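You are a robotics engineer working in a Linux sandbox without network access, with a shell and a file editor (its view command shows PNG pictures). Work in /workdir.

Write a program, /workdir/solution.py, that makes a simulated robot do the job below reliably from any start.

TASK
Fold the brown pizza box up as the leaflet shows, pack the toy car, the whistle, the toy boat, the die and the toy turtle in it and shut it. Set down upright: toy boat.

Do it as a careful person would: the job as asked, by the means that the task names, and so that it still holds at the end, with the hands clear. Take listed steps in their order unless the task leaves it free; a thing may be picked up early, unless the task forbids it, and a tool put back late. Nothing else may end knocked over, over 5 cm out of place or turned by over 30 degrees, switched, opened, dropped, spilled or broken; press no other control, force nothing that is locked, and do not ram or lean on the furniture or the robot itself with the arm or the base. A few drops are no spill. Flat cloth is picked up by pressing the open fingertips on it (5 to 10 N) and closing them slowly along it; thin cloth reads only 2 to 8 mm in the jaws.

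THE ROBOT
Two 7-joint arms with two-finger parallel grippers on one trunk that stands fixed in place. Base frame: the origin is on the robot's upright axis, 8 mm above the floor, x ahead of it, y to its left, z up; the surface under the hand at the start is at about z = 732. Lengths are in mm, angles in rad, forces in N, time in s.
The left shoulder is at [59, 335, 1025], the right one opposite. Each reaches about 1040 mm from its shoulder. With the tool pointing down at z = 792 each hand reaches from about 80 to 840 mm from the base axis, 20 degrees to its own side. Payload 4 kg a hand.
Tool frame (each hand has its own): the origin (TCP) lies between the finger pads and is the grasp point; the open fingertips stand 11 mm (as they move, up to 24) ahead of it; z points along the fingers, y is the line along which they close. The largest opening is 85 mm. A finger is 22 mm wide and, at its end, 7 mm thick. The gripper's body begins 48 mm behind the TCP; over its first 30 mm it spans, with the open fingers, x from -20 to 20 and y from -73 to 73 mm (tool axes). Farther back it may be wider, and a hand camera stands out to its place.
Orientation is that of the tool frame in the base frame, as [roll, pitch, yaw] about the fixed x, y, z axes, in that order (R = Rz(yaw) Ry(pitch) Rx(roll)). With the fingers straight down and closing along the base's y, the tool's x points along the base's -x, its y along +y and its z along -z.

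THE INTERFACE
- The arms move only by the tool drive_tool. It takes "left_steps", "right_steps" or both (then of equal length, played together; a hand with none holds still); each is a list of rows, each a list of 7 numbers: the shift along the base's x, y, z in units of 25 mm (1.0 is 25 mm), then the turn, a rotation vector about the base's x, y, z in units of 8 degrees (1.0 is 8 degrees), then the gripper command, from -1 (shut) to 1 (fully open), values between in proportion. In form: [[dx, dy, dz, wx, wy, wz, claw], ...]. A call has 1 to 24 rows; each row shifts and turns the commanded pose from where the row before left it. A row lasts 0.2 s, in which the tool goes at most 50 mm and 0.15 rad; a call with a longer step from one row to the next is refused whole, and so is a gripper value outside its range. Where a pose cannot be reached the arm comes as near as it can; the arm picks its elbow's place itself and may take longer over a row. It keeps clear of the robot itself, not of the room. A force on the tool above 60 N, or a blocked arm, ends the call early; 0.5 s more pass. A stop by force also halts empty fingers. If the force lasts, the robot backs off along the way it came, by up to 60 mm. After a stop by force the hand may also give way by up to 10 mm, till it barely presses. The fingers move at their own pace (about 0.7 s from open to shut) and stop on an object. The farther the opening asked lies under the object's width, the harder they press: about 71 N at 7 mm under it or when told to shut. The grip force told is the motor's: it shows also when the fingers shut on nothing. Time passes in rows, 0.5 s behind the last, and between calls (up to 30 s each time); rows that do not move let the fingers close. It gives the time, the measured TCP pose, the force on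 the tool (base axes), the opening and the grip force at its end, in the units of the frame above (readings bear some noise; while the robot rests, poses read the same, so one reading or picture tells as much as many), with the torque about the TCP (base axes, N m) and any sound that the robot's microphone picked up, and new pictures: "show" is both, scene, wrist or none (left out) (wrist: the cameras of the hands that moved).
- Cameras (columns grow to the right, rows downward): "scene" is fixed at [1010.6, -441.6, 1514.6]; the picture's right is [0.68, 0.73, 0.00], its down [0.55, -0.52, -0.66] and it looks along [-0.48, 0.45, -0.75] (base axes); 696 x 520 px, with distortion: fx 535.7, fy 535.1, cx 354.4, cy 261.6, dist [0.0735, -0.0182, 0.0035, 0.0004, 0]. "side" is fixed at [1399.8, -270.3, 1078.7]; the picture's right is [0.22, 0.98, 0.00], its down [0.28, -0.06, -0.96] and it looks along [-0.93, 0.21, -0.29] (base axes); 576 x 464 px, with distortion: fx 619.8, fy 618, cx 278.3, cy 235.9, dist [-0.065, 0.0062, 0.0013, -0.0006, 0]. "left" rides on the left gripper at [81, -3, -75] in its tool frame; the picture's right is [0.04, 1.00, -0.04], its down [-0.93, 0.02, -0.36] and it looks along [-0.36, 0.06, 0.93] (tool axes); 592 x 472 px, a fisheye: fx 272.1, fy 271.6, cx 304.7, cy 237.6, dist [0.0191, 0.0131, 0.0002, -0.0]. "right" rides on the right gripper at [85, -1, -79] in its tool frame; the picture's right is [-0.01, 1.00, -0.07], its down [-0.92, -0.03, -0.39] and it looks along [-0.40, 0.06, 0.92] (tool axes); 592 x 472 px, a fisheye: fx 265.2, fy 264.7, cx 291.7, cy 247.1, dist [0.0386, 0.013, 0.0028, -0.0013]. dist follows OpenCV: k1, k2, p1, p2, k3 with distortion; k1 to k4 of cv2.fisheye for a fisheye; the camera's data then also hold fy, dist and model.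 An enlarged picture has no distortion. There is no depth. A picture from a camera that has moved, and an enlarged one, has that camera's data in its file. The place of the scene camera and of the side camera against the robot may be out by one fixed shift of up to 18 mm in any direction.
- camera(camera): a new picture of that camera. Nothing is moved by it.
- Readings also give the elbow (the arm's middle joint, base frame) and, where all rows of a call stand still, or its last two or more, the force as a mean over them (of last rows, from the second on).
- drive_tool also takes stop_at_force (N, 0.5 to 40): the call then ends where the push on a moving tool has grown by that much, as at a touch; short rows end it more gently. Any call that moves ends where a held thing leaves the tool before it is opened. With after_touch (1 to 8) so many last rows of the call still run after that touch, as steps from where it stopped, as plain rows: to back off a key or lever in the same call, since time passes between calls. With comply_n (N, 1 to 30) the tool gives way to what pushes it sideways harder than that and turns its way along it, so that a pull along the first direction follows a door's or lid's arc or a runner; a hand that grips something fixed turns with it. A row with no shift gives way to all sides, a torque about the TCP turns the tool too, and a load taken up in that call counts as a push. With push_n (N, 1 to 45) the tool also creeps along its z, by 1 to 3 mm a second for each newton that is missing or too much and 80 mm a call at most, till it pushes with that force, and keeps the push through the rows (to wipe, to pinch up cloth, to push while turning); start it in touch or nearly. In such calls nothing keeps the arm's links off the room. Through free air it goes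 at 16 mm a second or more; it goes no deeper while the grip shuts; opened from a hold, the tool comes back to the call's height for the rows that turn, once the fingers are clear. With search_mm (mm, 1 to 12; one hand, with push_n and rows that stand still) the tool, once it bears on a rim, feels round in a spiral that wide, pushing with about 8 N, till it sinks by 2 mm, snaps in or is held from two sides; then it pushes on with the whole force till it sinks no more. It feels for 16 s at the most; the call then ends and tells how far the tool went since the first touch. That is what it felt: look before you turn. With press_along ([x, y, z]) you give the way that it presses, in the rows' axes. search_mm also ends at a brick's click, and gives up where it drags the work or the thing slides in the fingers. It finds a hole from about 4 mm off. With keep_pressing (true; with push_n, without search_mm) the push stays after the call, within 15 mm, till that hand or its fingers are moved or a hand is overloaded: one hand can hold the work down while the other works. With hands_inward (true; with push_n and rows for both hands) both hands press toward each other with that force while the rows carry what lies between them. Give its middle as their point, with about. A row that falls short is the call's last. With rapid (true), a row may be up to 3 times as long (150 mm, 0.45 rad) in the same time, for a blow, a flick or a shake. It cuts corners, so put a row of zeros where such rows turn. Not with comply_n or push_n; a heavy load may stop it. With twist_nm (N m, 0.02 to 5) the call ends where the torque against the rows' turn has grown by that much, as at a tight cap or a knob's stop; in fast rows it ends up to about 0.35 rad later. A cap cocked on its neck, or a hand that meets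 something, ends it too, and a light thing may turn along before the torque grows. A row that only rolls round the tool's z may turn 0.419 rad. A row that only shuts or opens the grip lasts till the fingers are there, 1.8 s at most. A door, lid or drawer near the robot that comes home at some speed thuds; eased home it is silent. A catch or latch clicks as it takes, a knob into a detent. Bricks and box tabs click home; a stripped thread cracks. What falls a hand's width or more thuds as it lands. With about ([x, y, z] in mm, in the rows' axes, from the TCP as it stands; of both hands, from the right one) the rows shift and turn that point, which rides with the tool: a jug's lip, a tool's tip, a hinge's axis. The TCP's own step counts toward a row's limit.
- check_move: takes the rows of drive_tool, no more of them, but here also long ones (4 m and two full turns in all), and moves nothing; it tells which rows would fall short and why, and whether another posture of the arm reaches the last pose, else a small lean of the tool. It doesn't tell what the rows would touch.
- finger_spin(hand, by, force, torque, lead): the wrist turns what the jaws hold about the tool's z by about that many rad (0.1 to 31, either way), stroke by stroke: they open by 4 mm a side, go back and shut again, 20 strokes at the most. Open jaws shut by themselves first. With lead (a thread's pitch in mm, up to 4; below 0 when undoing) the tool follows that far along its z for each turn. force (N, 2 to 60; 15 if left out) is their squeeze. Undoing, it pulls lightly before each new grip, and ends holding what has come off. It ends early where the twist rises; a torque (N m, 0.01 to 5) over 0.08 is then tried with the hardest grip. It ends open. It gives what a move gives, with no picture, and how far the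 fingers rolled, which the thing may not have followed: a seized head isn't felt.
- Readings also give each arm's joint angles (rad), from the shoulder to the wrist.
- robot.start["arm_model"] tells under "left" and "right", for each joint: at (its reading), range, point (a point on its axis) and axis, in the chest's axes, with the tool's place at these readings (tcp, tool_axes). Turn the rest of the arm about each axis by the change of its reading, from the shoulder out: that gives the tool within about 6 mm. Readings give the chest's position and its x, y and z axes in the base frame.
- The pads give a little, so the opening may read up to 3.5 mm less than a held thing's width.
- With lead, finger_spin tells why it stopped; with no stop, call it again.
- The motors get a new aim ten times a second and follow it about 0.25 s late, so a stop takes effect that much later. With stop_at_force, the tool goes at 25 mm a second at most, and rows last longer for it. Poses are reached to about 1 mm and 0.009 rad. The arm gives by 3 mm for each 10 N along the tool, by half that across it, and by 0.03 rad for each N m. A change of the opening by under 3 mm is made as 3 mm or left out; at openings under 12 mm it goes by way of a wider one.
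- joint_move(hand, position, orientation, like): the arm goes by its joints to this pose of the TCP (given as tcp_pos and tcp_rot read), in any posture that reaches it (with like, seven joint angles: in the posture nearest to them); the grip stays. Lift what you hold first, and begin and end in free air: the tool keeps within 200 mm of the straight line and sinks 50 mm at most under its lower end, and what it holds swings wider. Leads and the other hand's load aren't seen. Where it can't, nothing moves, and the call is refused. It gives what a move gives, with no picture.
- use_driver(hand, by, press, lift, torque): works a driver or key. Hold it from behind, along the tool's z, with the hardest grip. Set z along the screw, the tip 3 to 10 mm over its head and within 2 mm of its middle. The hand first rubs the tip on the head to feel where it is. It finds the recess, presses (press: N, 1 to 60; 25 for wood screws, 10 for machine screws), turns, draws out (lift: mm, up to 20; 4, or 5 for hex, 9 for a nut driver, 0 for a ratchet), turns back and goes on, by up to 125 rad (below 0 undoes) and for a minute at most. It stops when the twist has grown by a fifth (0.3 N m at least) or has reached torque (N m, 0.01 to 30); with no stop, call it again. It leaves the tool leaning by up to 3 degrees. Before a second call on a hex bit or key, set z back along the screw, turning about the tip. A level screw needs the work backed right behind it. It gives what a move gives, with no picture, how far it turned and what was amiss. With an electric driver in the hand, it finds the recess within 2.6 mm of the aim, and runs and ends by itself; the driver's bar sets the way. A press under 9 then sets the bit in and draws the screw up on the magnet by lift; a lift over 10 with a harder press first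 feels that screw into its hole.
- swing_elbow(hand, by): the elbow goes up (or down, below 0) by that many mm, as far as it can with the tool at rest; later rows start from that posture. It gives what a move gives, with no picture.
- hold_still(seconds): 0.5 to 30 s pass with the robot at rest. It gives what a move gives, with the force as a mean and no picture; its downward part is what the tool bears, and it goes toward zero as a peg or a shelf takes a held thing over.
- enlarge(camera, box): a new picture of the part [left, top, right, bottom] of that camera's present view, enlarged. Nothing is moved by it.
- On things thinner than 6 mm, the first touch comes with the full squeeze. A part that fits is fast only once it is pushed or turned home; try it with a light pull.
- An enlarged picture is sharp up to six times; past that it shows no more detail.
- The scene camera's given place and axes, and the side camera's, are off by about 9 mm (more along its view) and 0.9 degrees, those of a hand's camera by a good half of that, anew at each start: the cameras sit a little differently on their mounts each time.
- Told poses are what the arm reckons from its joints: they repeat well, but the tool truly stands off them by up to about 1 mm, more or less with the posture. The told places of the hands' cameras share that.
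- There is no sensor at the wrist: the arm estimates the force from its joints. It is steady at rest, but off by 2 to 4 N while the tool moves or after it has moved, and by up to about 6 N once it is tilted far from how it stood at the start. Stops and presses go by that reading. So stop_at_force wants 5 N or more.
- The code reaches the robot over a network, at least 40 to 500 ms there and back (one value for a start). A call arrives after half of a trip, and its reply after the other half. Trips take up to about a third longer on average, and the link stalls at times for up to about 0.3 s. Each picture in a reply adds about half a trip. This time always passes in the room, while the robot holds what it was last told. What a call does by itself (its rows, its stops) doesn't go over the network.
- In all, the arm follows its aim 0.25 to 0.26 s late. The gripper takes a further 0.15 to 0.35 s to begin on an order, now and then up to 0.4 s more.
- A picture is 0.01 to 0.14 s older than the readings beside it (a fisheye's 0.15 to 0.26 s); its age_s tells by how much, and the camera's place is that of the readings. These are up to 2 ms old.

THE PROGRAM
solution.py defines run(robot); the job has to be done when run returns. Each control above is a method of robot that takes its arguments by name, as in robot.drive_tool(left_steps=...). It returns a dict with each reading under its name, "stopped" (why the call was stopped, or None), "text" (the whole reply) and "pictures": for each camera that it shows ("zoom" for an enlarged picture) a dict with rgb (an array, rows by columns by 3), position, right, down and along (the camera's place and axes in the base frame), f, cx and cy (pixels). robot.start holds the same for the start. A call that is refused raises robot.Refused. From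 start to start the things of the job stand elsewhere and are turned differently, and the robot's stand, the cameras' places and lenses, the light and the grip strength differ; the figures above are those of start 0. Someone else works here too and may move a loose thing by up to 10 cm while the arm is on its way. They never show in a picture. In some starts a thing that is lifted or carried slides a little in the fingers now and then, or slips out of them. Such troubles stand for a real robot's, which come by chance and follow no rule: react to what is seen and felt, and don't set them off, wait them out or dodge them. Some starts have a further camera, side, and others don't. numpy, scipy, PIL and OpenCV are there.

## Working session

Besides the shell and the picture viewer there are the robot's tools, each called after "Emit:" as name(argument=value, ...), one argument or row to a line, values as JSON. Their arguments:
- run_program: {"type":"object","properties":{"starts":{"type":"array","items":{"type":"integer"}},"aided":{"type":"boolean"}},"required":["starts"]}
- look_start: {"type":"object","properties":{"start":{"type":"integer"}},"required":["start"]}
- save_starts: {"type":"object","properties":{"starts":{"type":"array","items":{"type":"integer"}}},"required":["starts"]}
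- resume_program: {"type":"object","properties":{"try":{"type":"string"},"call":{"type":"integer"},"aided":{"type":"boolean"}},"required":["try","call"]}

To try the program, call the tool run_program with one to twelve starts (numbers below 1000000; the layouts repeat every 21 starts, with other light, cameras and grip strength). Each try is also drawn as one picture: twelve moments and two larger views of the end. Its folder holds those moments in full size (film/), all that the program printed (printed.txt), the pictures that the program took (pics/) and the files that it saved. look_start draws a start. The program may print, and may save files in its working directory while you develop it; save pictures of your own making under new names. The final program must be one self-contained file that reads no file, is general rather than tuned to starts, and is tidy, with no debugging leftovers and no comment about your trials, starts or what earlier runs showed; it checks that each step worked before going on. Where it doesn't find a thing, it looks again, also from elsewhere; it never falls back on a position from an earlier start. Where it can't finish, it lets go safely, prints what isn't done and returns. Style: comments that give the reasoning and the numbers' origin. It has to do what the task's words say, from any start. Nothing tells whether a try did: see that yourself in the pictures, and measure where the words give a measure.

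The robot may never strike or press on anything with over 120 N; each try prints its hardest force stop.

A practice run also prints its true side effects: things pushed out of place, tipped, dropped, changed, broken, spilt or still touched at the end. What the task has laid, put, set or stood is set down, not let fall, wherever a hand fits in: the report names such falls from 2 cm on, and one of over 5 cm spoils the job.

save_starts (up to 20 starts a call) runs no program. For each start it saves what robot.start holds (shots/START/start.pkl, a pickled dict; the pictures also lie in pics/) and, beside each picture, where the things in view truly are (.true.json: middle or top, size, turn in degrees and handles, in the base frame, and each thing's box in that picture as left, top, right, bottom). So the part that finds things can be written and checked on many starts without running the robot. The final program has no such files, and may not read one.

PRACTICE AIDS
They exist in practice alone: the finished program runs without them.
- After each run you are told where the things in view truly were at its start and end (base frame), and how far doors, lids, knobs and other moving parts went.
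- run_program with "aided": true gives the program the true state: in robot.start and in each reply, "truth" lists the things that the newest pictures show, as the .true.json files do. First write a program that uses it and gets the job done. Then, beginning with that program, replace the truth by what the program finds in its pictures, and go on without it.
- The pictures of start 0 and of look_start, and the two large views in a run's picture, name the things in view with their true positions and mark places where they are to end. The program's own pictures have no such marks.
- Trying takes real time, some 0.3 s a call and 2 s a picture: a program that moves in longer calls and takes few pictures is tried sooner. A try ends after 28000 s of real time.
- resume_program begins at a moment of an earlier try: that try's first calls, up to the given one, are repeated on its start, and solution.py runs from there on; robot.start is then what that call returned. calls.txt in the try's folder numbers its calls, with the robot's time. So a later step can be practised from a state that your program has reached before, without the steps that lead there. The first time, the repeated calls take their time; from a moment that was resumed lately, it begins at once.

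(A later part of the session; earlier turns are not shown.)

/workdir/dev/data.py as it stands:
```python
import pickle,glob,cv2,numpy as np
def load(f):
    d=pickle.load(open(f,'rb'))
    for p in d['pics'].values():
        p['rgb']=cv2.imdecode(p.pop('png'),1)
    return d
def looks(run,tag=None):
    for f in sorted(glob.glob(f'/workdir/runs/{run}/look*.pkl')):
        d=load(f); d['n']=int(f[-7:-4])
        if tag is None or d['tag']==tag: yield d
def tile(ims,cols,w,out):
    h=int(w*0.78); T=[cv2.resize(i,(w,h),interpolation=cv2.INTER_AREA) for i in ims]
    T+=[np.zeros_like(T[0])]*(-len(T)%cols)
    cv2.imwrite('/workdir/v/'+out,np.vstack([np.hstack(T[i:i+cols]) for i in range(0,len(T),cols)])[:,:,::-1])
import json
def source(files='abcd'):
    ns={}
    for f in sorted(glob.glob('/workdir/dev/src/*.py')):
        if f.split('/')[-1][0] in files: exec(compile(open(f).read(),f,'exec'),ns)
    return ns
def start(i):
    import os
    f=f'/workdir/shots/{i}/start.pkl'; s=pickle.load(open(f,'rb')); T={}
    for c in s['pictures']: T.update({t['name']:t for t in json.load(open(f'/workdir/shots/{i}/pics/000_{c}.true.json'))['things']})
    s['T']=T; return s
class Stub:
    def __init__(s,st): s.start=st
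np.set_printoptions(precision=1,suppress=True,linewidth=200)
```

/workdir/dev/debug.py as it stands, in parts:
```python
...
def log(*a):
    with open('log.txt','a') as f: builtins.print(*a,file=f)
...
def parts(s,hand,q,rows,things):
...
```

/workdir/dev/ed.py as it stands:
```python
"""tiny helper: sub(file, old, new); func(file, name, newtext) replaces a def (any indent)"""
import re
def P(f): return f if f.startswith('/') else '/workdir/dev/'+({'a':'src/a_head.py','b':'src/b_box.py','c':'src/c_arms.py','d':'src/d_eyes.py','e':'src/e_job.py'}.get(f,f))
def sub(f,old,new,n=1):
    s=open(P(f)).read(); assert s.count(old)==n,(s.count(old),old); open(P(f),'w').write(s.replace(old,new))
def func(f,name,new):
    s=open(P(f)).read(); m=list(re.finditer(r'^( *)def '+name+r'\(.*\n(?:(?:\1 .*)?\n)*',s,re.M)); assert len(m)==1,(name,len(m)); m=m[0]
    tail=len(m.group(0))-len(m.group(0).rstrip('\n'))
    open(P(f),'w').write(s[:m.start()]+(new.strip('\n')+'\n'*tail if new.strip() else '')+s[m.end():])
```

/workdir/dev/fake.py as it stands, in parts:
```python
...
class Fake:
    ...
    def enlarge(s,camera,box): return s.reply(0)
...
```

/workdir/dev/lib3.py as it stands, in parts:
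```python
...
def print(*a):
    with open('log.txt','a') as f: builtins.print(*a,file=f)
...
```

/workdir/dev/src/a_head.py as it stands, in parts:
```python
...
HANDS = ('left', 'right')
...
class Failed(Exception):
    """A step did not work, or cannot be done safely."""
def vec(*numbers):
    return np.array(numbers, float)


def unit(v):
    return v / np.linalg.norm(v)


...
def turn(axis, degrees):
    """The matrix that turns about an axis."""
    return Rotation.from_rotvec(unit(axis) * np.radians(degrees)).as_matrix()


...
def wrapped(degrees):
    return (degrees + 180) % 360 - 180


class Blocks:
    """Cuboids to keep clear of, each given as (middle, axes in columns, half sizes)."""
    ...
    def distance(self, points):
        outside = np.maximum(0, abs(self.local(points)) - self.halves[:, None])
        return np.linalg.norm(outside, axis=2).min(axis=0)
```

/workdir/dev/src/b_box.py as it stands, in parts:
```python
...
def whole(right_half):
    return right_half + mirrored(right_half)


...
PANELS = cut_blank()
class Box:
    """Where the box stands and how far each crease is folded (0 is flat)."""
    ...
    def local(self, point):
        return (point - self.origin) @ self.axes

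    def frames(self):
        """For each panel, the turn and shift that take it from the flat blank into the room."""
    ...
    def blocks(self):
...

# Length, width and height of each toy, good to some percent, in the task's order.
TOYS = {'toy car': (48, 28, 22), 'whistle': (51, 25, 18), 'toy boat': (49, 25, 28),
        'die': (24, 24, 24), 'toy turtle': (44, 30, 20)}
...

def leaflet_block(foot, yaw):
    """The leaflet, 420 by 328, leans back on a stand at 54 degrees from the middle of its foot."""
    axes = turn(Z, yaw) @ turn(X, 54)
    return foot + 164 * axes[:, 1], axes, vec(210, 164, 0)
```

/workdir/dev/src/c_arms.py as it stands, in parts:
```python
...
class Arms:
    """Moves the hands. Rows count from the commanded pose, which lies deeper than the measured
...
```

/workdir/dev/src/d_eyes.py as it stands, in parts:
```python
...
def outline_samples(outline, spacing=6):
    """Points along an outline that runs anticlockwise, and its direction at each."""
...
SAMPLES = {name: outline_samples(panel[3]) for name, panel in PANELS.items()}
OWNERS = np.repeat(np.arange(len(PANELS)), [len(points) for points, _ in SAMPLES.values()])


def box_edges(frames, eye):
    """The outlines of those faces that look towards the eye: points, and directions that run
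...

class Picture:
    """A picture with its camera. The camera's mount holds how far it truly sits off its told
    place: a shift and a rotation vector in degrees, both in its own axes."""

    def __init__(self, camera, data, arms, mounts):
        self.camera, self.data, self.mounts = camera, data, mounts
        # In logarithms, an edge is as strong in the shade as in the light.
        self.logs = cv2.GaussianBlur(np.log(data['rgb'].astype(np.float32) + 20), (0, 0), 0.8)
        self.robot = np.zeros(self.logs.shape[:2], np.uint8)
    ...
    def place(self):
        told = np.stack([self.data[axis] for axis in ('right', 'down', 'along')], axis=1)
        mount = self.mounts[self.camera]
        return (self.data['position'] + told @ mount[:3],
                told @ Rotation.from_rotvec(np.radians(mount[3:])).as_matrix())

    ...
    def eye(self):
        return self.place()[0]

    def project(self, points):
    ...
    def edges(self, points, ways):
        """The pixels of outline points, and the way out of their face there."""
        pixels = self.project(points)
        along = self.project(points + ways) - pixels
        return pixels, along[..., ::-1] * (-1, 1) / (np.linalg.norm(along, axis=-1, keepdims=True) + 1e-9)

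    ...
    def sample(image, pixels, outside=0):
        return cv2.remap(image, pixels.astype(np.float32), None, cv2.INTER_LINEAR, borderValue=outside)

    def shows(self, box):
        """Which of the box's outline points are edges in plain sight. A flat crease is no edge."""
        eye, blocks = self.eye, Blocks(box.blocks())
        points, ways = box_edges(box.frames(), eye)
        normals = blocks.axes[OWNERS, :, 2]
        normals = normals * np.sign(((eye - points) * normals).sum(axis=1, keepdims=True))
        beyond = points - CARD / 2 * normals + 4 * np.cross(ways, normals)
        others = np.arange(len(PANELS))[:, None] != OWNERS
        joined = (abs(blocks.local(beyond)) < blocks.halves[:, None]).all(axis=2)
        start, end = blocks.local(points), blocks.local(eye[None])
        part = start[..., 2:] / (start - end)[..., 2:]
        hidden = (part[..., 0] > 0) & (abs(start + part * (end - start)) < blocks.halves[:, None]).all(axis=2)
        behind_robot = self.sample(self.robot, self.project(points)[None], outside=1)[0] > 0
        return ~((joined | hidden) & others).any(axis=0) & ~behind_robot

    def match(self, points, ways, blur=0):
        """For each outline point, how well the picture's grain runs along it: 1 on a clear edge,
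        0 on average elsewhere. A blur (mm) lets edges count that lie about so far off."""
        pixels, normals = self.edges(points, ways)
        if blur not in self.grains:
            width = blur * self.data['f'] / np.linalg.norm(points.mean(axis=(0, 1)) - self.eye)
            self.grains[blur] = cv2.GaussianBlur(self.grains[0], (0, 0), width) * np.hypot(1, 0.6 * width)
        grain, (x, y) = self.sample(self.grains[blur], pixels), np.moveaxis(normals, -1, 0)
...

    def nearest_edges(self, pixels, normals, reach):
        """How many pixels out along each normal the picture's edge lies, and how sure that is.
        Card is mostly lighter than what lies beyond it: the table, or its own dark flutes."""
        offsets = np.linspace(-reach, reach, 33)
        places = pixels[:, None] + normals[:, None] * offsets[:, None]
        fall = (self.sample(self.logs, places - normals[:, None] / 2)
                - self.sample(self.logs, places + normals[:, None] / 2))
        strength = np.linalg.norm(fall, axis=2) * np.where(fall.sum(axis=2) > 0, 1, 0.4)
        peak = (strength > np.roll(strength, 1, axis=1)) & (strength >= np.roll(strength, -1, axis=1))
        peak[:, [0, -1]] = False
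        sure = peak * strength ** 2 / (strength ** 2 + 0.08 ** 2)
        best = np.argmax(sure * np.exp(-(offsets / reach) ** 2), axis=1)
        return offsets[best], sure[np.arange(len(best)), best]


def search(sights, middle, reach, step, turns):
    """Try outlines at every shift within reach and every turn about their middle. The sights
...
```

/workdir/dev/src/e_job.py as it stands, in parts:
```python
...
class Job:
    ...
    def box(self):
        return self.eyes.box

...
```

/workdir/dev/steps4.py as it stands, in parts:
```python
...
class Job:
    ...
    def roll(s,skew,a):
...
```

View /workdir/v/m1.png

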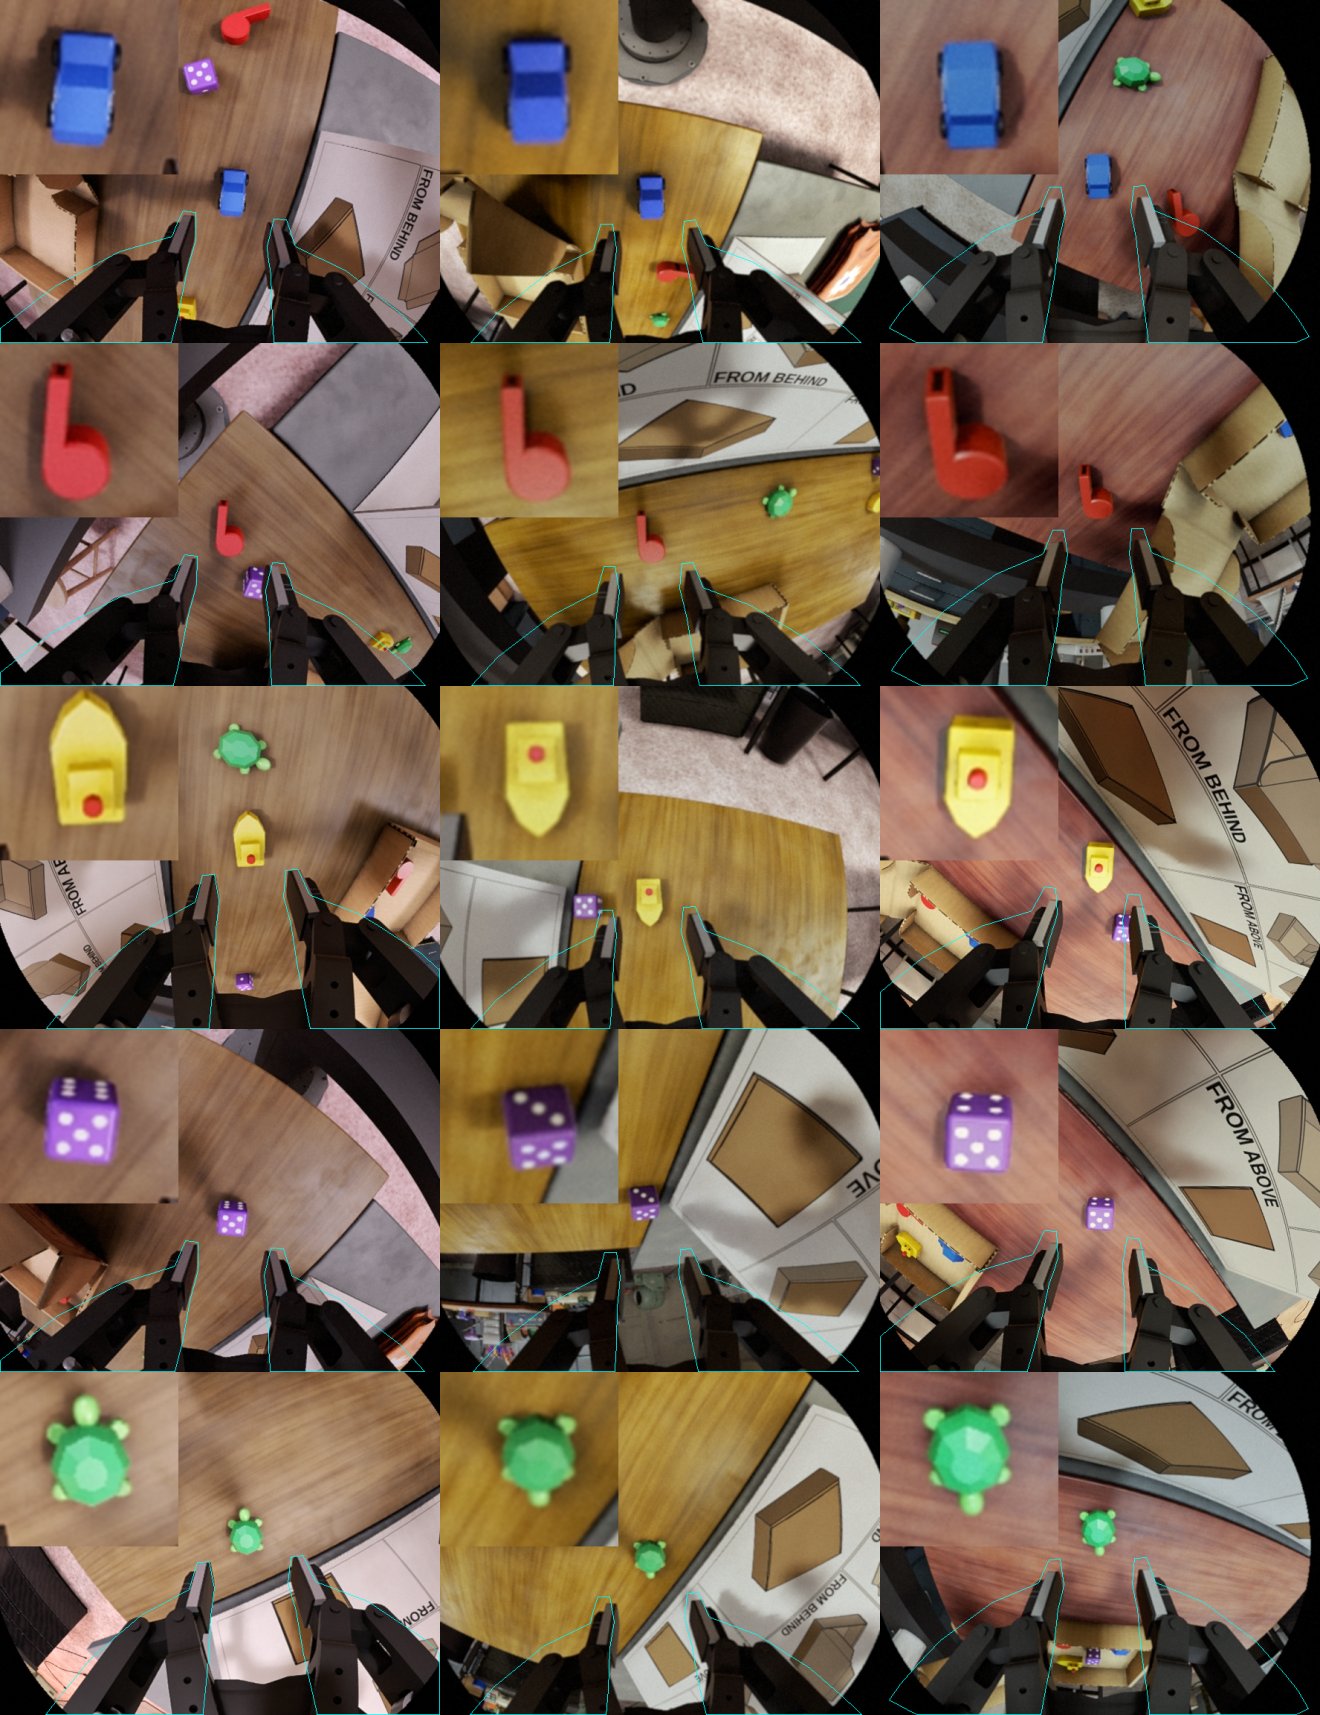

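```bash
cd /workdir/dev && cat > t3.py <<'E'
from data import *
globals().update(source())
D={n:[] for n in TOYS}; im=np.full((900,1000,3),255,np.uint8)
def xy(l): return int(450+250*(l[0]-l[1])),int(380-250*(l[2]-l[1]))
cv2.line(im,(450,0),(450,900),(0,0,0)); cv2.line(im,(0,380),(1000,380),(0,0,0))
for k in (-1,-.5,.5,1): cv2.line(im,(int(450+250*k),0),(int(450+250*k),900),(220,220,220)); cv2.line(im,(0,int(380+250*k)),(1000,int(380+250*k)),(220,220,220))
for i in range(40):
    st=start(i)
    for c in ('scene','left','right'):
        T={t['name']:t for t in json.load(open(f'/workdir/shots/{i}/pics/000_{c}.true.json'))['things']}; rgb=st['pictures'][c]['rgb']
        for n in TOYS:
            if 'box' in T.get(n,{}):
                l,t,r,b=T[n]['box']; s=max(r-l,b-t)
                if s<14: continue
                f=lambda w,h: np.median(np.log(cv2.getRectSubPix(rgb,(int(w),int(h)),((l+r)/2,(t+b)/2)).reshape(-1,3)+20.),0)
                a,g=f(max(2,(r-l)*.45),max(2,(b-t)*.45)),f(s*2.2,s*2.2); D[n].append((a,g))
                cv2.circle(im,xy(a),3,tuple(map(int,np.exp(a)-20)),-1); cv2.drawMarker(im,xy(g),tuple(map(int,(np.exp(g)-20)*.7)),0,5)
for n,v in D.items():
    v=np.array(v); print(n,np.median(np.exp(v[:,0])-20,0),'bright',np.percentile((v[:,0]-v[:,1]).mean(1),(5,50,95)).round(2).tolist())
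cv2.imwrite('../v/m1.png',im[:,:,::-1])
E
python3 t3.py
```

```text
toy car [ 80.7 115.  195.5] bright [-0.38, -0.02, 0.23]
whistle [195.2  71.5  67.7] bright [-0.93, -0.16, 0.12]
toy boat [219. 196.  59.] bright [-0.18, 0.09, 0.31]
die [158.2 110.5 187.2] bright [-0.13, 0.17, 0.4]
toy turtle [ 68.  173.   90.4] bright [-0.53, -0.19, 0.16]
```

View /workdir/v/m1.png

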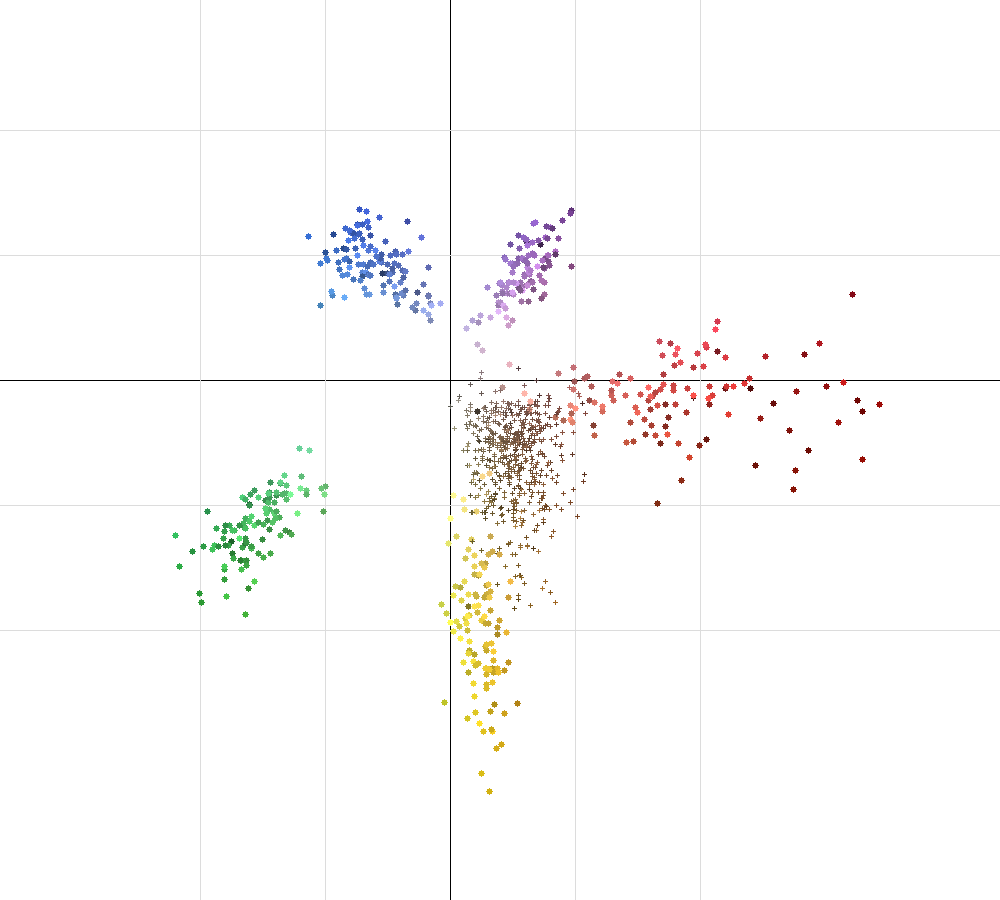

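```bash
cd /workdir/dev && python3 - <<'E'
from ed import *
s=open(P('b')).read(); a=s.index("# Length, width and height of each toy"); b=s.index("def leaflet_block")
s=s[:a]+'''def oblong(x0, x1, y0, y1, *heights):
    return list(itertools.product((x0, x1), (y0, y1), heights))


def disc(x, y, radius, *heights):
    return [(x + radius * c, y + radius * s, z) for c, s in map(cos_sin, range(0, 360, 30)) for z in heights]


# Each toy in the task's order: its length, width and height, good to some percent; two weighted
# sums of red, green and blue that are both positive only for its hue; and its coloured parts.
TOYS = {
    'toy car': ((48, 28, 22), ((0, -1, 1), (-1.6, 1.3, 0.3)),
                [oblong(-24, 24, -11.5, 11.5, 4, 13) + oblong(-14, 6, -10, 10, 22)]),
    'whistle': ((51, 25, 18), ((1, -1.7, 0.7), (1, 0.5, -1.5)),
                [disc(-13, 0, 12.5, 0, 18), oblong(-13, 25.5, 5.5, 12.5, 1, 17)]),
    'toy boat': ((49, 25, 28), ((-1.3, 2.3, -1), (2, -1, -1)),
                 [oblong(-24.5, 0, -12.5, 12.5, 3, 12) + disc(8, 0, 12.5, 3, 12) + [(24.5, 0, 12)],
                  oblong(-18, 2, -8, 8, 12, 21)]),
    'die': ((24, 24, 24), ((-0.4, -0.9, 1.3), (2, -1.7, -0.3)), [oblong(-11.5, 11.5, -11.5, 11.5, 1, 23)]),
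    'toy turtle': ((44, 30, 20), ((-1, 1, 0), (0, 1, -1)),
                   [disc(-5, 0, 15, 4, 10) + disc(-5, 0, 7, 20), disc(16, 0, 5.5, 5, 11)]
                   + [disc(x, y, 4, 1, 5) for x in (7, -16) for y in (11.5, -11.5)]),
}


class Toy:
    def __init__(self, name, foot, yaw):
        self.name, self.foot, self.yaw = name, foot, yaw
        self.size = vec(*TOYS[name][0])

    def block(self):
        return self.foot + Z * self.size[2] / 2, turn(Z, self.yaw), self.size / 2


'''+s[b:]
open(P('b'),'w').write(s)
sub('a','''        return np.linalg.norm(outside, axis=2).min(axis=0)
''','''        return np.linalg.norm(outside, axis=2).min(axis=0)

    def hide(self, points, eye):
        """For each flat block and each point, whether the block lies between point and eye."""
        start, end = self.local(points), self.local(eye[None])
        part = start[..., 2:] / (start - end)[..., 2:]
        return (abs(part[..., 0] - 0.5) < 0.5) & (
            abs(start + part * (end - start)) < self.halves[:, None]).all(axis=2)
''')
sub('d','''        start, end = blocks.local(points), blocks.local(eye[None])
        part = start[..., 2:] / (start - end)[..., 2:]
        hidden = (part[..., 0] > 0) & (abs(start + part * (end - start)) < blocks.halves[:, None]).all(axis=2)
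        behind_robot = self.sample(self.robot, self.project(points)[None], outside=1)[0] > 0
        return ~((joined | hidden) & others).any(axis=0) & ~behind_robot
''','''        behind_robot = self.sample(self.robot, self.project(points)[None], outside=1)[0] > 0
        return ~((joined | blocks.hide(points, eye)) & others).any(axis=0) & ~behind_robot

    def from_above(self, places, box):
        """The picture redrawn on a level grid of places, and where it has them in plain sight."""
        pixels = self.project(places)
        hidden = Blocks(box.blocks()).hide(places.reshape(-1, 3), self.eye).any(axis=0)
        return (self.sample(self.data['rgb'], pixels),
                (self.sample(self.robot, pixels, outside=1) == 0) & ~hidden.reshape(places.shape[:2]))
''')
E
cat >> src/d_eyes.py <<'E'
def grid(middle, reach, step):
    steps = np.arange(-reach, reach + 1, step)
    return middle + steps[None, :, None] * X + steps[:, None, None] * Y


def purity(rgb, name):
    """How strongly each pixel has a toy's hue. The root keeps its shaded faces in."""
    return np.maximum(0, (np.sqrt(rgb + 10.0) @ np.transpose(TOYS[name][1])).min(axis=2)).astype(np.float32)


def match_toy(name, near, pictures, box):
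    """Fit a toy's silhouette to its hue within 20 mm of a place. Gives the toy and how well the
    two overlap, from 0 to 1."""
    level, window, half = 10, 62, 42
    places, sights = grid(near + level * Z, window, 1), []
    for picture in pictures:
        rgb, seen = picture.from_above(places, box)
        if seen[half:-half, half:-half].mean() < 0.4:
            continue
        hue = purity(rgb, name)
        hue = (hue - np.percentile(hue[seen], 55)) * seen
        strongest = cv2.GaussianBlur(hue, (0, 0), 3)[30:-30, 30:-30].max()
        coloured = np.clip(hue / max(strongest, 1) * 3 - 0.6, 0, 1)
        coloured = cv2.morphologyEx(coloured, cv2.MORPH_CLOSE, np.ones((7, 7)))   # over pips and funnel
        ray = picture.eye - near
        sights.append((coloured, seen.astype(np.float32), ray / ray[2],
                       min(strongest, 2) * picture.data['f'] / np.linalg.norm(ray)))
    best = None, 0
    for yaw in range(0, 360, 6) if sights else ():
        both = either = 1e-9
        for coloured, seen, slant, weight in sights:
            shape = np.zeros((2 * half + 1,) * 2, np.float32)
            for part in TOYS[name][2]:
                corners = part @ turn(Z, yaw).T
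                flat = (corners - slant * (corners[:, 2:] - level))[:, :2] + half
                cv2.fillConvexPoly(shape, cv2.convexHull((8 * flat).astype(np.int32)), 1, shift=3)
            overlap = cv2.matchTemplate(coloured * seen, shape, cv2.TM_CCORR)
            both += weight * overlap
            either += weight * (cv2.matchTemplate(seen, shape, cv2.TM_CCORR) - overlap
                                + (coloured * seen)[20:-20, 20:-20].sum())
        _, score, _, at = cv2.minMaxLoc(both / np.maximum(either, 300))
        if score > best[1]:
            best = Toy(name, near + vec(*at, 0) - (window - half) * (X + Y), yaw), score
    return best


def spot_toys(names, pictures, box, edge):
    """Look for toys all over the table, up to the y of its left edge. Gives the likely places of each."""
    places = grid(box.origin + 10 * Z, 450, 3)
    views = [picture.from_above(places, box) for picture in pictures]
    for name in names:
        hue = sum(purity(rgb, name) * seen for rgb, seen in views) / np.maximum(1, sum(seen for _, seen in views))
        blobs = (cv2.GaussianBlur(hue, (0, 0), 3) - 1.3 * cv2.GaussianBlur(hue, (0, 0), 9)) * (places[..., 1] < edge)
        spots = []
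        for _ in range(4):
            spots.append(places.reshape(-1, 3)[blobs.argmax()] - 10 * Z)
            blobs[np.linalg.norm(places - spots[-1], axis=2) < 45] = -np.inf
        yield name, spots


E
cat > t4.py <<'E'
from data import *
import sys
globals().update(source())
def one(i):
    st=start(i); arms=Arms(Stub(st)); mounts={c:np.zeros(6) for c in ('left','right','scene','side')}; T=st['T']; b=T['brown pizza box']; out=f'{i} '; E=[]
    P=Picture('scene',st['pictures']['scene'],arms,mounts); box=Box([*b['centre'][:2],b['foot_top_z'][0]],b['yaw'])
    for reach,step in ((48,6),(6,1)):
        v=P.shows(box); pts,w=box_edges(box.frames(),P.eye); sh,sp=search([(P,pts[v],w[v])],box.origin,reach,step,[0]); mounts['scene'][:3]-=sh@P.place()[1]
    for n,spots in spot_toys(TOYS,[P],box,b['centre'][1]+290):
        R=[match_toy(n,s,[P],box) for s in spots]; k=np.argmax([r[1] for r in R]); t=R[k][0]
        if n not in T: continue
        m=90 if n=='die' else 180; e=np.linalg.norm((t.foot-T[n]['centre'])[:2]); a=(t.yaw-T[n]['yaw']+m/2)%m-m/2; second=sorted(r[1] for r in R)[-2]
        E.append((n,e,abs(a),R[k][1],second,abs(wrapped(t.yaw-T[n]['yaw']))>90))
        if e>7 or abs(a)>12 or R[k][1]<0.6 or second>0.45: out+=f'| {n} k{k} e{e:.0f} a{a:.0f} s{R[k][1]:.2f}/{second:.2f} '
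    return out,E
from multiprocessing import Pool
A=[]
with Pool(2) as p:
    for t,E in p.imap(one,range(40)):
        A+=E
        if '|' in t: print(t)
np.set_printoptions(precision=2)
for n in TOYS: print(n,np.percentile(np.array([e[1:] for e in A if e[0]==n],float),(10,50,90),axis=0).T.tolist().__repr__() if 0 else np.percentile(np.array([e[1:] for e in A if e[0]==n],float),(10,50,90),axis=0).T.ravel())
E
time OMP_NUM_THREADS=1 python3 t4.py
```

```text
0 | toy car k0 e2 a-15 s0.65/0.00 | whistle k0 e3 a1 s0.90/0.54 | toy boat k0 e0 a-1 s0.58/0.54 | die k0 e7 a4 s0.58/0.02 
1 | toy car k0 e1 a-3 s0.88/0.82 | whistle k0 e3 a2 s0.87/0.56 | toy boat k0 e3 a3 s0.82/0.51 
2 | toy car k0 e3 a-15 s0.72/0.00 | whistle k0 e3 a0 s0.91/0.84 
3 | whistle k0 e3 a3 s0.89/0.67 | toy boat k0 e1 a-2 s0.59/0.54 | die k0 e4 a28 s0.81/0.02 
4 | whistle k0 e4 a1 s0.88/0.50 | toy boat k0 e7 a0 s0.87/0.18 
5 | toy car k0 e4 a-20 s0.71/0.00 | whistle k0 e3 a-2 s0.87/0.65 | toy boat k0 e1 a0 s0.81/0.53 
6 | toy car k0 e11 a25 s0.56/0.00 | whistle k0 e7 a-2 s0.79/0.53 | toy boat k0 e19 a0 s0.83/0.26 | die k0 e17 a1 s0.64/0.05 
7 | toy car k1 e653 a-83 s0.67/0.63 | whistle k0 e6 a3 s0.88/0.79 | die k0 e3 a-18 s0.82/0.01 | toy turtle k0 e7 a-3 s0.75/0.00 
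8 | toy car k1 e12 a31 s0.70/0.69 | whistle k1 e788 a-74 s0.81/0.76 | die k0 e3 a-30 s0.74/0.07 | toy turtle k0 e9 a-54 s0.76/0.00 
9 | toy boat k0 e5 a-3 s0.87/0.52 | die k0 e7 a12 s0.64/0.01 
10 | toy car k0 e1 a4 s0.88/0.81 | toy boat k0 e4 a1 s0.85/0.62 
11 | whistle k0 e2 a0 s0.85/0.48 | toy boat k0 e4 a5 s0.87/0.58 
12 | toy car k0 e11 a-30 s0.65/0.00 | whistle k0 e4 a1 s0.90/0.59 | die k0 e4 a-21 s0.73/0.07 
13 | toy car k2 e626 a33 s0.74/0.66 | whistle k0 e22 a2 s0.89/0.66 
14 | toy car k0 e10 a-36 s0.59/0.30 | whistle k0 e6 a1 s0.89/0.58 
15 | toy car k0 e9 a-2 s0.72/0.00 | whistle k0 e7 a-4 s0.76/0.56 | toy boat k0 e7 a1 s0.88/0.77 | die k0 e6 a-7 s0.58/0.01 | toy turtle k0 e8 a1 s0.82/0.14 
16 | whistle k0 e4 a2 s0.87/0.48 | die k0 e3 a18 s0.84/0.03 
17 | toy car k0 e6 a-7 s0.59/0.00 | whistle k0 e9 a-4 s0.87/0.64 | toy boat k0 e5 a-2 s0.75/0.53 | die k0 e2 a-15 s0.56/0.02 | toy turtle k0 e12 a-1 s0.82/0.01 
18 | toy car k0 e8 a-15 s0.41/0.00 | whistle k0 e7 a4 s0.88/0.75 | die k0 e5 a-26 s0.69/0.06 | toy turtle k0 e8 a0 s0.86/0.00 
19 | toy car k0 e9 a0 s0.84/0.00 | whistle k0 e6 a-2 s0.90/0.80 | toy boat k0 e5 a3 s0.85/0.60 | die k0 e4 a-29 s0.73/0.02 
20 | toy car k0 e6 a-35 s0.63/0.00 | whistle k0 e4 a-2 s0.91/0.53 | die k0 e11 a0 s0.91/0.02 | toy turtle k0 e15 a0 s0.82/0.00 
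21 | toy car k0 e4 a-15 s0.66/0.00 | whistle k0 e3 a1 s0.91/0.77 | toy boat k0 e9 a-1 s0.82/0.55 | die k0 e9 a4 s0.78/0.09 | toy turtle k0 e7 a-13 s0.76/0.00 
22 | toy car k0 e9 a-9 s0.73/0.00 | whistle k0 e4 a-4 s0.85/0.57 | toy boat k0 e8 a-3 s0.89/0.60 | die k0 e8 a-2 s0.86/0.06 | toy turtle k0 e19 a4 s0.68/0.00 
23 | toy car k0 e6 a-15 s0.69/0.00 | whistle k1 e5 a0 s0.99/0.91 | toy boat k0 e6 a1 s0.80/0.66 | die k0 e8 a8 s0.87/0.00 
24 | toy car k0 e4 a-14 s0.70/0.00 | whistle k0 e2 a3 s0.89/0.78 | toy boat k0 e5 a-2 s0.56/0.31 | die k0 e3 a28 s0.66/0.04 | toy turtle k0 e7 a-40 s0.63/0.00 
25 | whistle k0 e5 a1 s0.91/0.85 | toy boat k0 e5 a0 s0.86/0.59 | die k0 e4 a20 s0.81/0.05 
26 | toy car k0 e11 a-20 s0.70/0.22 | whistle k0 e15 a4 s0.79/0.68 | toy boat k0 e4 a0 s0.82/0.66 | die k0 e4 a-22 s0.82/0.12 
27 | toy car k0 e6 a25 s0.64/0.01 | whistle k0 e6 a-2 s0.87/0.65 | toy boat k0 e1 a0 s0.87/0.86 
28 | whistle k0 e5 a-3 s0.89/0.75 | toy boat k0 e4 a-2 s0.87/0.61 
29 | toy car k0 e10 a37 s0.60/0.00 | whistle k1 e516 a4 s0.73/0.70 | toy boat k0 e9 a-11 s0.53/0.23 | die k0 e17 a24 s0.57/0.14 | toy turtle k0 e6 a-54 s0.72/0.00 
30 | toy car k0 e2 a9 s0.79/0.49 | whistle k0 e3 a-1 s0.90/0.54 | toy boat k0 e5 a-3 s0.88/0.63 | die k0 e6 a6 s0.53/0.02 
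31 | toy car k1 e3 a10 s0.83/0.83 | whistle k0 e1 a4 s0.90/0.75 | toy boat k0 e1 a-5 s0.87/0.61 
32 | toy car k1 e9 a9 s0.77/0.76 | whistle k0 e2 a0 s0.86/0.53 | toy boat k2 e803 a17 s0.89/0.83 | die k0 e2 a22 s0.76/0.07 
33 | toy car k0 e8 a-42 s0.57/0.00 | whistle k0 e5 a1 s0.62/0.54 | toy boat k0 e2 a-5 s0.78/0.67 | die k0 e6 a33 s0.38/0.02 | toy turtle k0 e6 a-51 s0.79/0.00 
34 | toy car k0 e8 a-9 s0.59/0.00 | whistle k0 e4 a2 s0.88/0.54 | toy boat k0 e0 a-1 s0.78/0.52 
35 | toy car k0 e14 a-24 s0.64/0.02 | toy boat k0 e9 a-1 s0.75/0.53 | die k0 e8 a9 s0.75/0.00 | toy turtle k0 e7 a1 s0.85/0.26 
36 | whistle k0 e4 a2 s0.88/0.68 | toy boat k0 e4 a-5 s0.90/0.71 | die k0 e3 a-13 s0.64/0.08 | toy turtle k0 e2 a19 s0.81/0.05 
37 | toy boat k0 e2 a1 s0.80/0.54 
38 | toy car k1 e959 a89 s0.63/0.62 | toy turtle k0 e4 a47 s0.81/0.00 
39 | whistle k0 e1 a4 s0.90/0.51 | toy boat k0 e2 a0 s0.86/0.61 | die k0 e1 a-26 s0.53/0.00 
toy car [ 2.    5.66 12.28  3.   12.5  36.1   0.59  0.7   0.83  0.    0.    0.7   0.    0.    1.  ]
whistle [2.   4.18 9.65 0.9  2.   4.   0.79 0.88 0.91 0.39 0.59 0.79 0.   0.   0.  ]
toy boat [1.   4.47 9.24 0.   2.   5.2  0.68 0.84 0.88 0.21 0.53 0.67 0.   0.   0.  ]
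die [ 1.41  4.12  8.2   1.9   9.5  28.    0.57  0.77  0.91  0.01  0.03  0.1   0.    1.    1.  ]
toy turtle [ 2.    4.62  8.11  0.    3.   40.7   0.74  0.81  0.86  0.    0.    0.07  0.    0.    1.  ]
real	0m34.558s
user	1m6.811s
sys	0m1.081s
```

```bash
cd /workdir/dev && python3 - <<'E'
from ed import *
func('d','match_toy','''
def cut_out(rgb, seen, name):
    """How much of each pixel belongs to the toy in the middle, and how strong its hue is.

    Blur mixes the toy's rim with the table, and glare pales its top. So the hue only gives the
    toy's core. Round that, what counts is how far a colour is off the table's, in any shade.
    """
    hue, roots = purity(rgb, name), np.sqrt(rgb + 10.0)
    hue = cv2.GaussianBlur((hue - np.percentile(hue[seen], 55)) * seen, (0, 0), 1.5)
    strongest = cv2.GaussianBlur(hue, (0, 0), 2.5)[35:-35, 35:-35].max()
    if strongest < 0.4:
        return None, 0
    core = hue > 0.4 * strongest
    toy, table = np.median(roots[core], axis=0), unit(np.median(roots[seen], axis=0))
    apart = toy - table * (toy @ table)
    share = np.clip(roots @ apart / (toy @ apart) * 3 - 0.7, 0, 1)
    round_core = cv2.dilate(core.astype(np.uint8), cv2.getStructuringElement(cv2.MORPH_ELLIPSE, (17, 17)))
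    return cv2.morphologyEx((share * round_core).astype(np.float32), cv2.MORPH_CLOSE, np.ones((7, 7))) * seen, strongest


def match_toy(name, near, pictures, box):
    """Fit a toy's silhouette to its hue within 20 mm of a place. Gives the toy and how well the
    two overlap, from 0 to 1."""
    level, window, half = 10, 62, 42
    places, sights = grid(near + level * Z, window, 1), []
    for picture in pictures:
        rgb, seen = picture.from_above(places, box)
        if seen[half:-half, half:-half].mean() > 0.4:
            coloured, strongest = cut_out(rgb, seen, name)
            ray = picture.eye - near
            if strongest:
                sights.append((coloured, seen.astype(np.float32), ray / ray[2],
                               min(strongest, 2) * picture.data['f'] / np.linalg.norm(ray)))
                DEBUG.append((rgb, coloured, strongest))  #DEV
    best = None, 0
    for yaw in range(0, 360, 6) if sights else ():
        both = either = 1e-9
        for coloured, seen, slant, weight in sights:
            shape = np.zeros((2 * half + 1,) * 2, np.float32)
            for part in TOYS[name][2]:
                corners = part @ turn(Z, yaw).T
                flat = (corners - slant * (corners[:, 2:] - level))[:, :2] + half
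                cv2.fillConvexPoly(shape, cv2.convexHull((8 * flat).astype(np.int32)), 1, shift=3)
            overlap = cv2.matchTemplate(coloured, shape, cv2.TM_CCORR)
            both += weight * overlap
            either += weight * np.maximum(400, cv2.matchTemplate(seen, shape, cv2.TM_CCORR) + coloured.sum() - overlap)
        _, score, _, at = cv2.minMaxLoc(both / either)
        if score > best[1]:
            best = Toy(name, near + vec(*at, 0) - (window - half) * (X + Y), yaw), score
    return best
''')
sub('d',"def grid(","DEBUG = []  #DEV\n\n\ndef grid(")
E
cat >> src/d_eyes.py <<'E'
class Eyes:
    """Keeps track of the box, the toys and the leaflet."""

    def __init__(self, robot, arms):
        self.robot, self.arms = robot, arms
        self.mounts = {camera: np.zeros(6) for camera in robot.start['pictures']}
        self.box, self.leaflet, self.toys = None, None, {}
        self.whole_scene, self.views = None, []

    def picture(self, camera, reply=None):
        reply = reply or self.robot.camera(camera=camera)
        return Picture(camera, *reply['pictures'].values(), self.arms, self.mounts)

    def close_up(self, middle, radius):
        """The scene camera's view, enlarged round a place."""
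        scene = self.whole_scene
        size = vec(*scene.robot.shape[::-1])
        half = size * min(0.5, radius * scene.data['f'] / np.linalg.norm(middle - scene.eye) / size[0])
        pixel = np.clip(scene.project(middle), half, size - half)
        frame = np.r_[pixel - half, pixel + half].astype(int).tolist()
        return self.picture('scene', self.robot.enlarge(camera='scene', box=frame))

    def sights(self, pictures, every=1):
        """For each picture that shows some of the box's edges: it, their points and their ways."""
        frames, sights = self.box.frames(), []
        for picture in pictures:
            shown = np.flatnonzero(picture.shows(self.box))[::every]
            if len(shown):
                sights.append((picture, *(part[shown] for part in box_edges(frames, picture.eye))))
        return sights

    def agreement(self, pictures):
        """How well the model's edges lie on those in the pictures: some 0.6 if they do."""
        matches = [picture.match(points[None], ways)[0] for picture, points, ways in self.sights(pictures)]
        return sum(map(np.sum, matches)) / max(60, sum(map(len, matches)))

    def seek_box(self, pictures, reach, step, turns):
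        sights, box = self.sights(pictures, every=3), self.box
        if sights:
            shift, spin = search(sights, box.origin, reach, step, turns)
            self.box = Box(box.origin + shift, box.yaw + spin, box.folds)

    def fit(self, pictures, reaches, folds=(), cameras=(), height=0.01):
        """Pull the model's edges onto the pictures' by least squares, taking edges from ever less
        far off (mm). The box's place is free, and so are the named folds and cameras' mounts, each
        within its spread; the cameras' spreads are the robot's data."""
        first, mounts = self.box, dict(self.mounts)
        spreads = np.concatenate([(30, 30, height, 10), [6] * len(folds), *(
            np.repeat((3, 0.35) if camera in HANDS else (12, 0.6), 3) for camera in cameras)])

        def change(by):
            by = by * spreads
            self.box = Box(first.origin + by[:3], first.yaw + by[3], first.folds)
            for name, degrees in zip(folds, by[4:]):
                self.box.folds[name] += degrees
            self.mounts.update(zip(cameras, by[4 + len(folds):].reshape(-1, 6)))
            return self.box.frames()

        def misses(by):
            frames = change(by)
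            return np.concatenate([by * reach] + [
                ((picture.project(box_edges(frames, picture.eye)[0][shown]) - goals) * pull).sum(axis=1)
                for picture, shown, goals, pull in targets])

        best = np.concatenate([np.zeros(4 + len(folds)), *(mounts[camera] for camera in cameras)]) / spreads
        for reach in reaches:
            frames, targets = change(best), []
            for picture in pictures:
                shown = picture.shows(self.box)
                if shown.any():
                    points, ways = (part[shown] for part in box_edges(frames, picture.eye))
                    targets.append((picture, shown, *picture.nearest_edges(points, ways, reach)))
            miss = misses(best)
            slopes = [(misses(best + 0.001 * one) - miss) / 0.001 for one in np.eye(len(best))]
            best = best - np.linalg.lstsq(np.transpose(slopes), miss, rcond=None)[0]
        change(best)

    def first_look(self):
        """Find the flat blank anywhere in front of the robot, at first on the table height that
        the robot's data give, and then the leaflet to the left of it."""
        pictures = {camera: self.picture(camera) for camera in self.mounts}
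        self.whole_scene, self.views = pictures['scene'], []
        flat = Box(vec(560, -80, 732), 0)
        points, ways = box_edges(flat.frames(), 2000 * Z)
        cut = np.flatnonzero(free_edges(flat))[::3]
        for camera in ('scene', *HANDS):
            shift, yaw = search([(pictures[camera], points[cut], ways[cut])], flat.origin, 264, 12, range(-180, 180, 4))
            self.box = Box(flat.origin + shift, yaw)
            self.fit([pictures[camera]], (12, 8, 5, 3), height=10)
            if self.agreement([pictures[camera]]) > 0.3:
                break
        else:
            self.box = None
            raise Failed('the flat box is not to be seen')
        self.find_leaflet(pictures.values(), self.box.origin + 240 * Y, 0, 192, 16, range(-24, 25, 3))

    def find_leaflet(self, pictures, foot, yaw, *range_of_search):
        axes = leaflet_block(foot, yaw)[1]
        points, ways = outline_samples(whole([(210, 0), (210, 328)]), 15)
        shift, spin = search([(picture, foot + points @ axes.T, ways @ axes.T) for picture in pictures],
                             foot, *range_of_search)
        self.leaflet_foot, self.leaflet_yaw = foot + shift, yaw + spin
        self.leaflet = leaflet_block(foot + shift, yaw + spin)
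E
python3 - <<'E'
from ed import *
sub('d','''class Picture:''','''def free_edges(box):
    """Which outline points are edges: cuts and folded creases, where no card goes straight on."""
    beyond = np.vstack([(SAMPLES[name][0] + 4 * np.cross(SAMPLES[name][1], Z)) @ axes.T + shift
                        for name, (axes, shift) in box.frames().items()])
    blocks = Blocks(box.blocks())
    return ~((abs(blocks.local(beyond)) < blocks.halves[:, None]).all(axis=2) & FOREIGN).any(axis=0)


class Picture:''')
sub('d','''SAMPLES.values()])
''','''SAMPLES.values()])
FOREIGN = np.arange(len(PANELS))[:, None] != OWNERS   # for each panel, the other panels' points
''')
func('d','shows','''
    def shows(self, box):
        """Which of the box's outline points are edges in plain sight."""
        points, _ = box_edges(box.frames(), self.eye)
        behind_card = (Blocks(box.blocks()).hide(points, self.eye) & FOREIGN).any(axis=0)
        behind_robot = self.sample(self.robot, self.project(points)[None], outside=1)[0] > 0
        return free_edges(box) & ~behind_card & ~behind_robot
''')
func('d','nearest_edges','''
    def nearest_edges(self, points, ways, reach):
        """For each outline point, the pixel of the picture's edge within reach (mm), and a normal
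        as long as that edge is to be trusted. Card is mostly lighter than what lies beyond it:
        the table, or its own dark flutes."""
        pixels, normals = self.edges(points, ways)
        scale = np.maximum(1, self.data['f'] / np.linalg.norm(points - self.eye, axis=1, keepdims=True))
        parts, out = np.linspace(-1, 1, 33), (normals * scale)[:, None]
        places = pixels[:, None] + out * reach * parts[:, None]
        fall = self.sample(self.logs, places - out / 2) - self.sample(self.logs, places + out / 2)
        strength = np.linalg.norm(fall, axis=2) * np.where(fall.sum(axis=2) > 0, 1, 0.4)
        peak = (strength > np.roll(strength, 1, axis=1)) & (strength >= np.roll(strength, -1, axis=1))
        trust = (peak & (abs(parts) < 1)) * strength ** 2 / (strength ** 2 + 0.08 ** 2)
        best = np.arange(len(points)), np.argmax(trust * np.exp(-parts ** 2), axis=1)
        return places[best], normals / scale * (trust / (1 + 4 * parts ** 2))[best][:, None]
''')
E
cat > t4.py <<'E'
from data import *
import sys
globals().update(source())
class R(Stub):
    def camera(s,camera): return dict(pictures={camera:s.start['pictures'][camera]})
def one(i):
    st=start(i); r=R(st); arms=Arms(r); T=st['T']; b=T['brown pizza box']; out=f'{i} '; E=[]; ims=[]
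    ey=Eyes(r,arms); ey.first_look(); P=ey.whole_scene; out+=f"first {(ey.box.origin-b['centre']+1.5*Z).round()} ag {ey.agreement([P]):.2f} "
    true=Box([*b['centre'][:2],b['foot_top_z'][0]],b['yaw']); ey.mounts['scene'][:3]=(true.origin-ey.box.origin)@P.place()[1]; ey.box=true
    ey.fit([P,ey.picture('left'),ey.picture('right')],(12,8,5,3,2),cameras=('scene','left','right')); box=ey.box; out+=f"cal {(box.origin-true.origin)[:2].round()} "
    for n,spots in spot_toys(TOYS,[P],box,ey.leaflet_foot[1]+40):
        DEBUG.clear(); Rs=[match_toy(n,s,[P],box) for s in spots]; k=np.argmax([r[1] for r in Rs]); t=Rs[k][0]
        if n not in T: continue
        m=90 if n=='die' else 180; e=np.linalg.norm((t.foot-T[n]['centre']-box.origin+true.origin)[:2]); a=(t.yaw-T[n]['yaw']+m/2)%m-m/2; second=sorted(r[1] for r in Rs)[-2]
        E.append((n,e,abs(a),Rs[k][1],second,DEBUG[0][2]))
        if e>7 or abs(a)>15 or Rs[k][1]<0.7 or second>0.65:
            out+=f'| {n} k{k} e{e:.0f} a{a:.0f} s{Rs[k][1]:.2f}/{second:.2f} h{[round(float(d[2]),1) for d in DEBUG]}'; ims.append(np.hstack([DEBUG[0][0],np.dstack([DEBUG[0][1]*255]*3).astype(np.uint8)]))
    return out,E,ims
from multiprocessing import Pool
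A=[]; I=[]
with Pool(2) as p:
    for t,E,ims in p.imap(one,range(40)):
        A+=E; I+=ims; print(t)
np.set_printoptions(precision=2)
for n in TOYS: print(n,np.percentile(np.array([e[1:] for e in A if e[0]==n],float),(10,50,90),axis=0).T.ravel())
I=I[:40]; I+=[I[0]*0]*(-len(I)%5); cv2.imwrite('../v/m1.png',np.vstack([np.hstack(I[i:i+5]) for i in range(0,len(I),5)])[:,:,::-1])
E
time OMP_NUM_THREADS=1 python3 t4.py
```

```text
0 first [25. -6.  7.] ag 0.90 cal [3. 2.] | toy boat k0 e11 a-1 s0.69/0.41 h[3.2, 2.7, 1.5, 1.1]
1 first [ 9. 11.  2.] ag 0.92 cal [1. 3.] | toy car k0 e1 a3 s0.92/0.67 h[3.9, 3.1]
2 first [ 1.  2. -2.] ag 0.83 cal [ 1. -2.] 
3 first [-18.  -6.   2.] ag 0.89 cal [-6.  1.] | toy boat k0 e10 a-2 s0.65/0.32 h[5.5, 2.0, 1.5, 1.2]
4 first [  2.   9. -10.] ag 0.88 cal [-4. -1.] 
5 first [-17.  -4.   1.] ag 0.87 cal [-4.  0.] 
6 first [  8.  22. -19.] ag 0.85 cal [-5. -5.] | toy boat k0 e4 a0 s0.86/0.70 h[7.6, 1.6, 1.3]
7 first [ 11.   4. -11.] ag 0.91 cal [ 2. -6.] | whistle k0 e1 a3 s0.89/0.73 h[5.1, 4.8, 0.8]
8 first [15.  6. -6.] ag 0.89 cal [-2.  1.] | whistle k0 e3 a-8 s0.64/0.57 h[7.1, 0.5, 0.8, 0.7]
9 first [  1.   8. -12.] ag 0.92 cal [-1. -3.] 
10 first [ 4. -1. -2.] ag 0.91 cal [1. 3.] | toy car k1 e4 a4 s0.84/0.79 h[4.8, 4.7]
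11 first [-7. 16. -6.] ag 0.92 cal [-3.  1.] 
12 first [  2.   4. -17.] ag 0.81 cal [-1.  1.] 
13 first [  6.  11. -19.] ag 0.84 cal [0. 1.] 
14 first [-5.  5. -7.] ag 0.86 cal [2. 3.] | toy car k0 e1 a-18 s0.77/0.00 h[3.0]| toy boat k0 e2 a-1 s0.89/0.82 h[5.3, 0.8, 4.5]
15 first [ -1.  -3. -16.] ag 0.82 cal [-4.  0.] | whistle k0 e6 a-4 s0.62/0.41 h[4.3, 1.2, 1.3, 1.1]| toy boat k0 e9 a1 s0.87/0.53 h[6.7, 1.6, 0.8]Traceback (most recent call last):
  File "/workdir/dev/t4.py", line 22, in <module>
    for t,E,ims in p.imap(one,range(40)):
                   ~~~~~~^^^^^^^^^^^^^^^
    raise value
multiprocessing.pool.MaybeEncodingError: Error sending result: '<multiprocessing.pool.ExceptionWithTraceback object at 0x7fc01c123230>'. Reason: 'PicklingError("Can't pickle <class 'Failed'>: attribute lookup Failed on builtins failed")'

real	0m23.243s
user	0m44.704s
sys	0m1.117s
```

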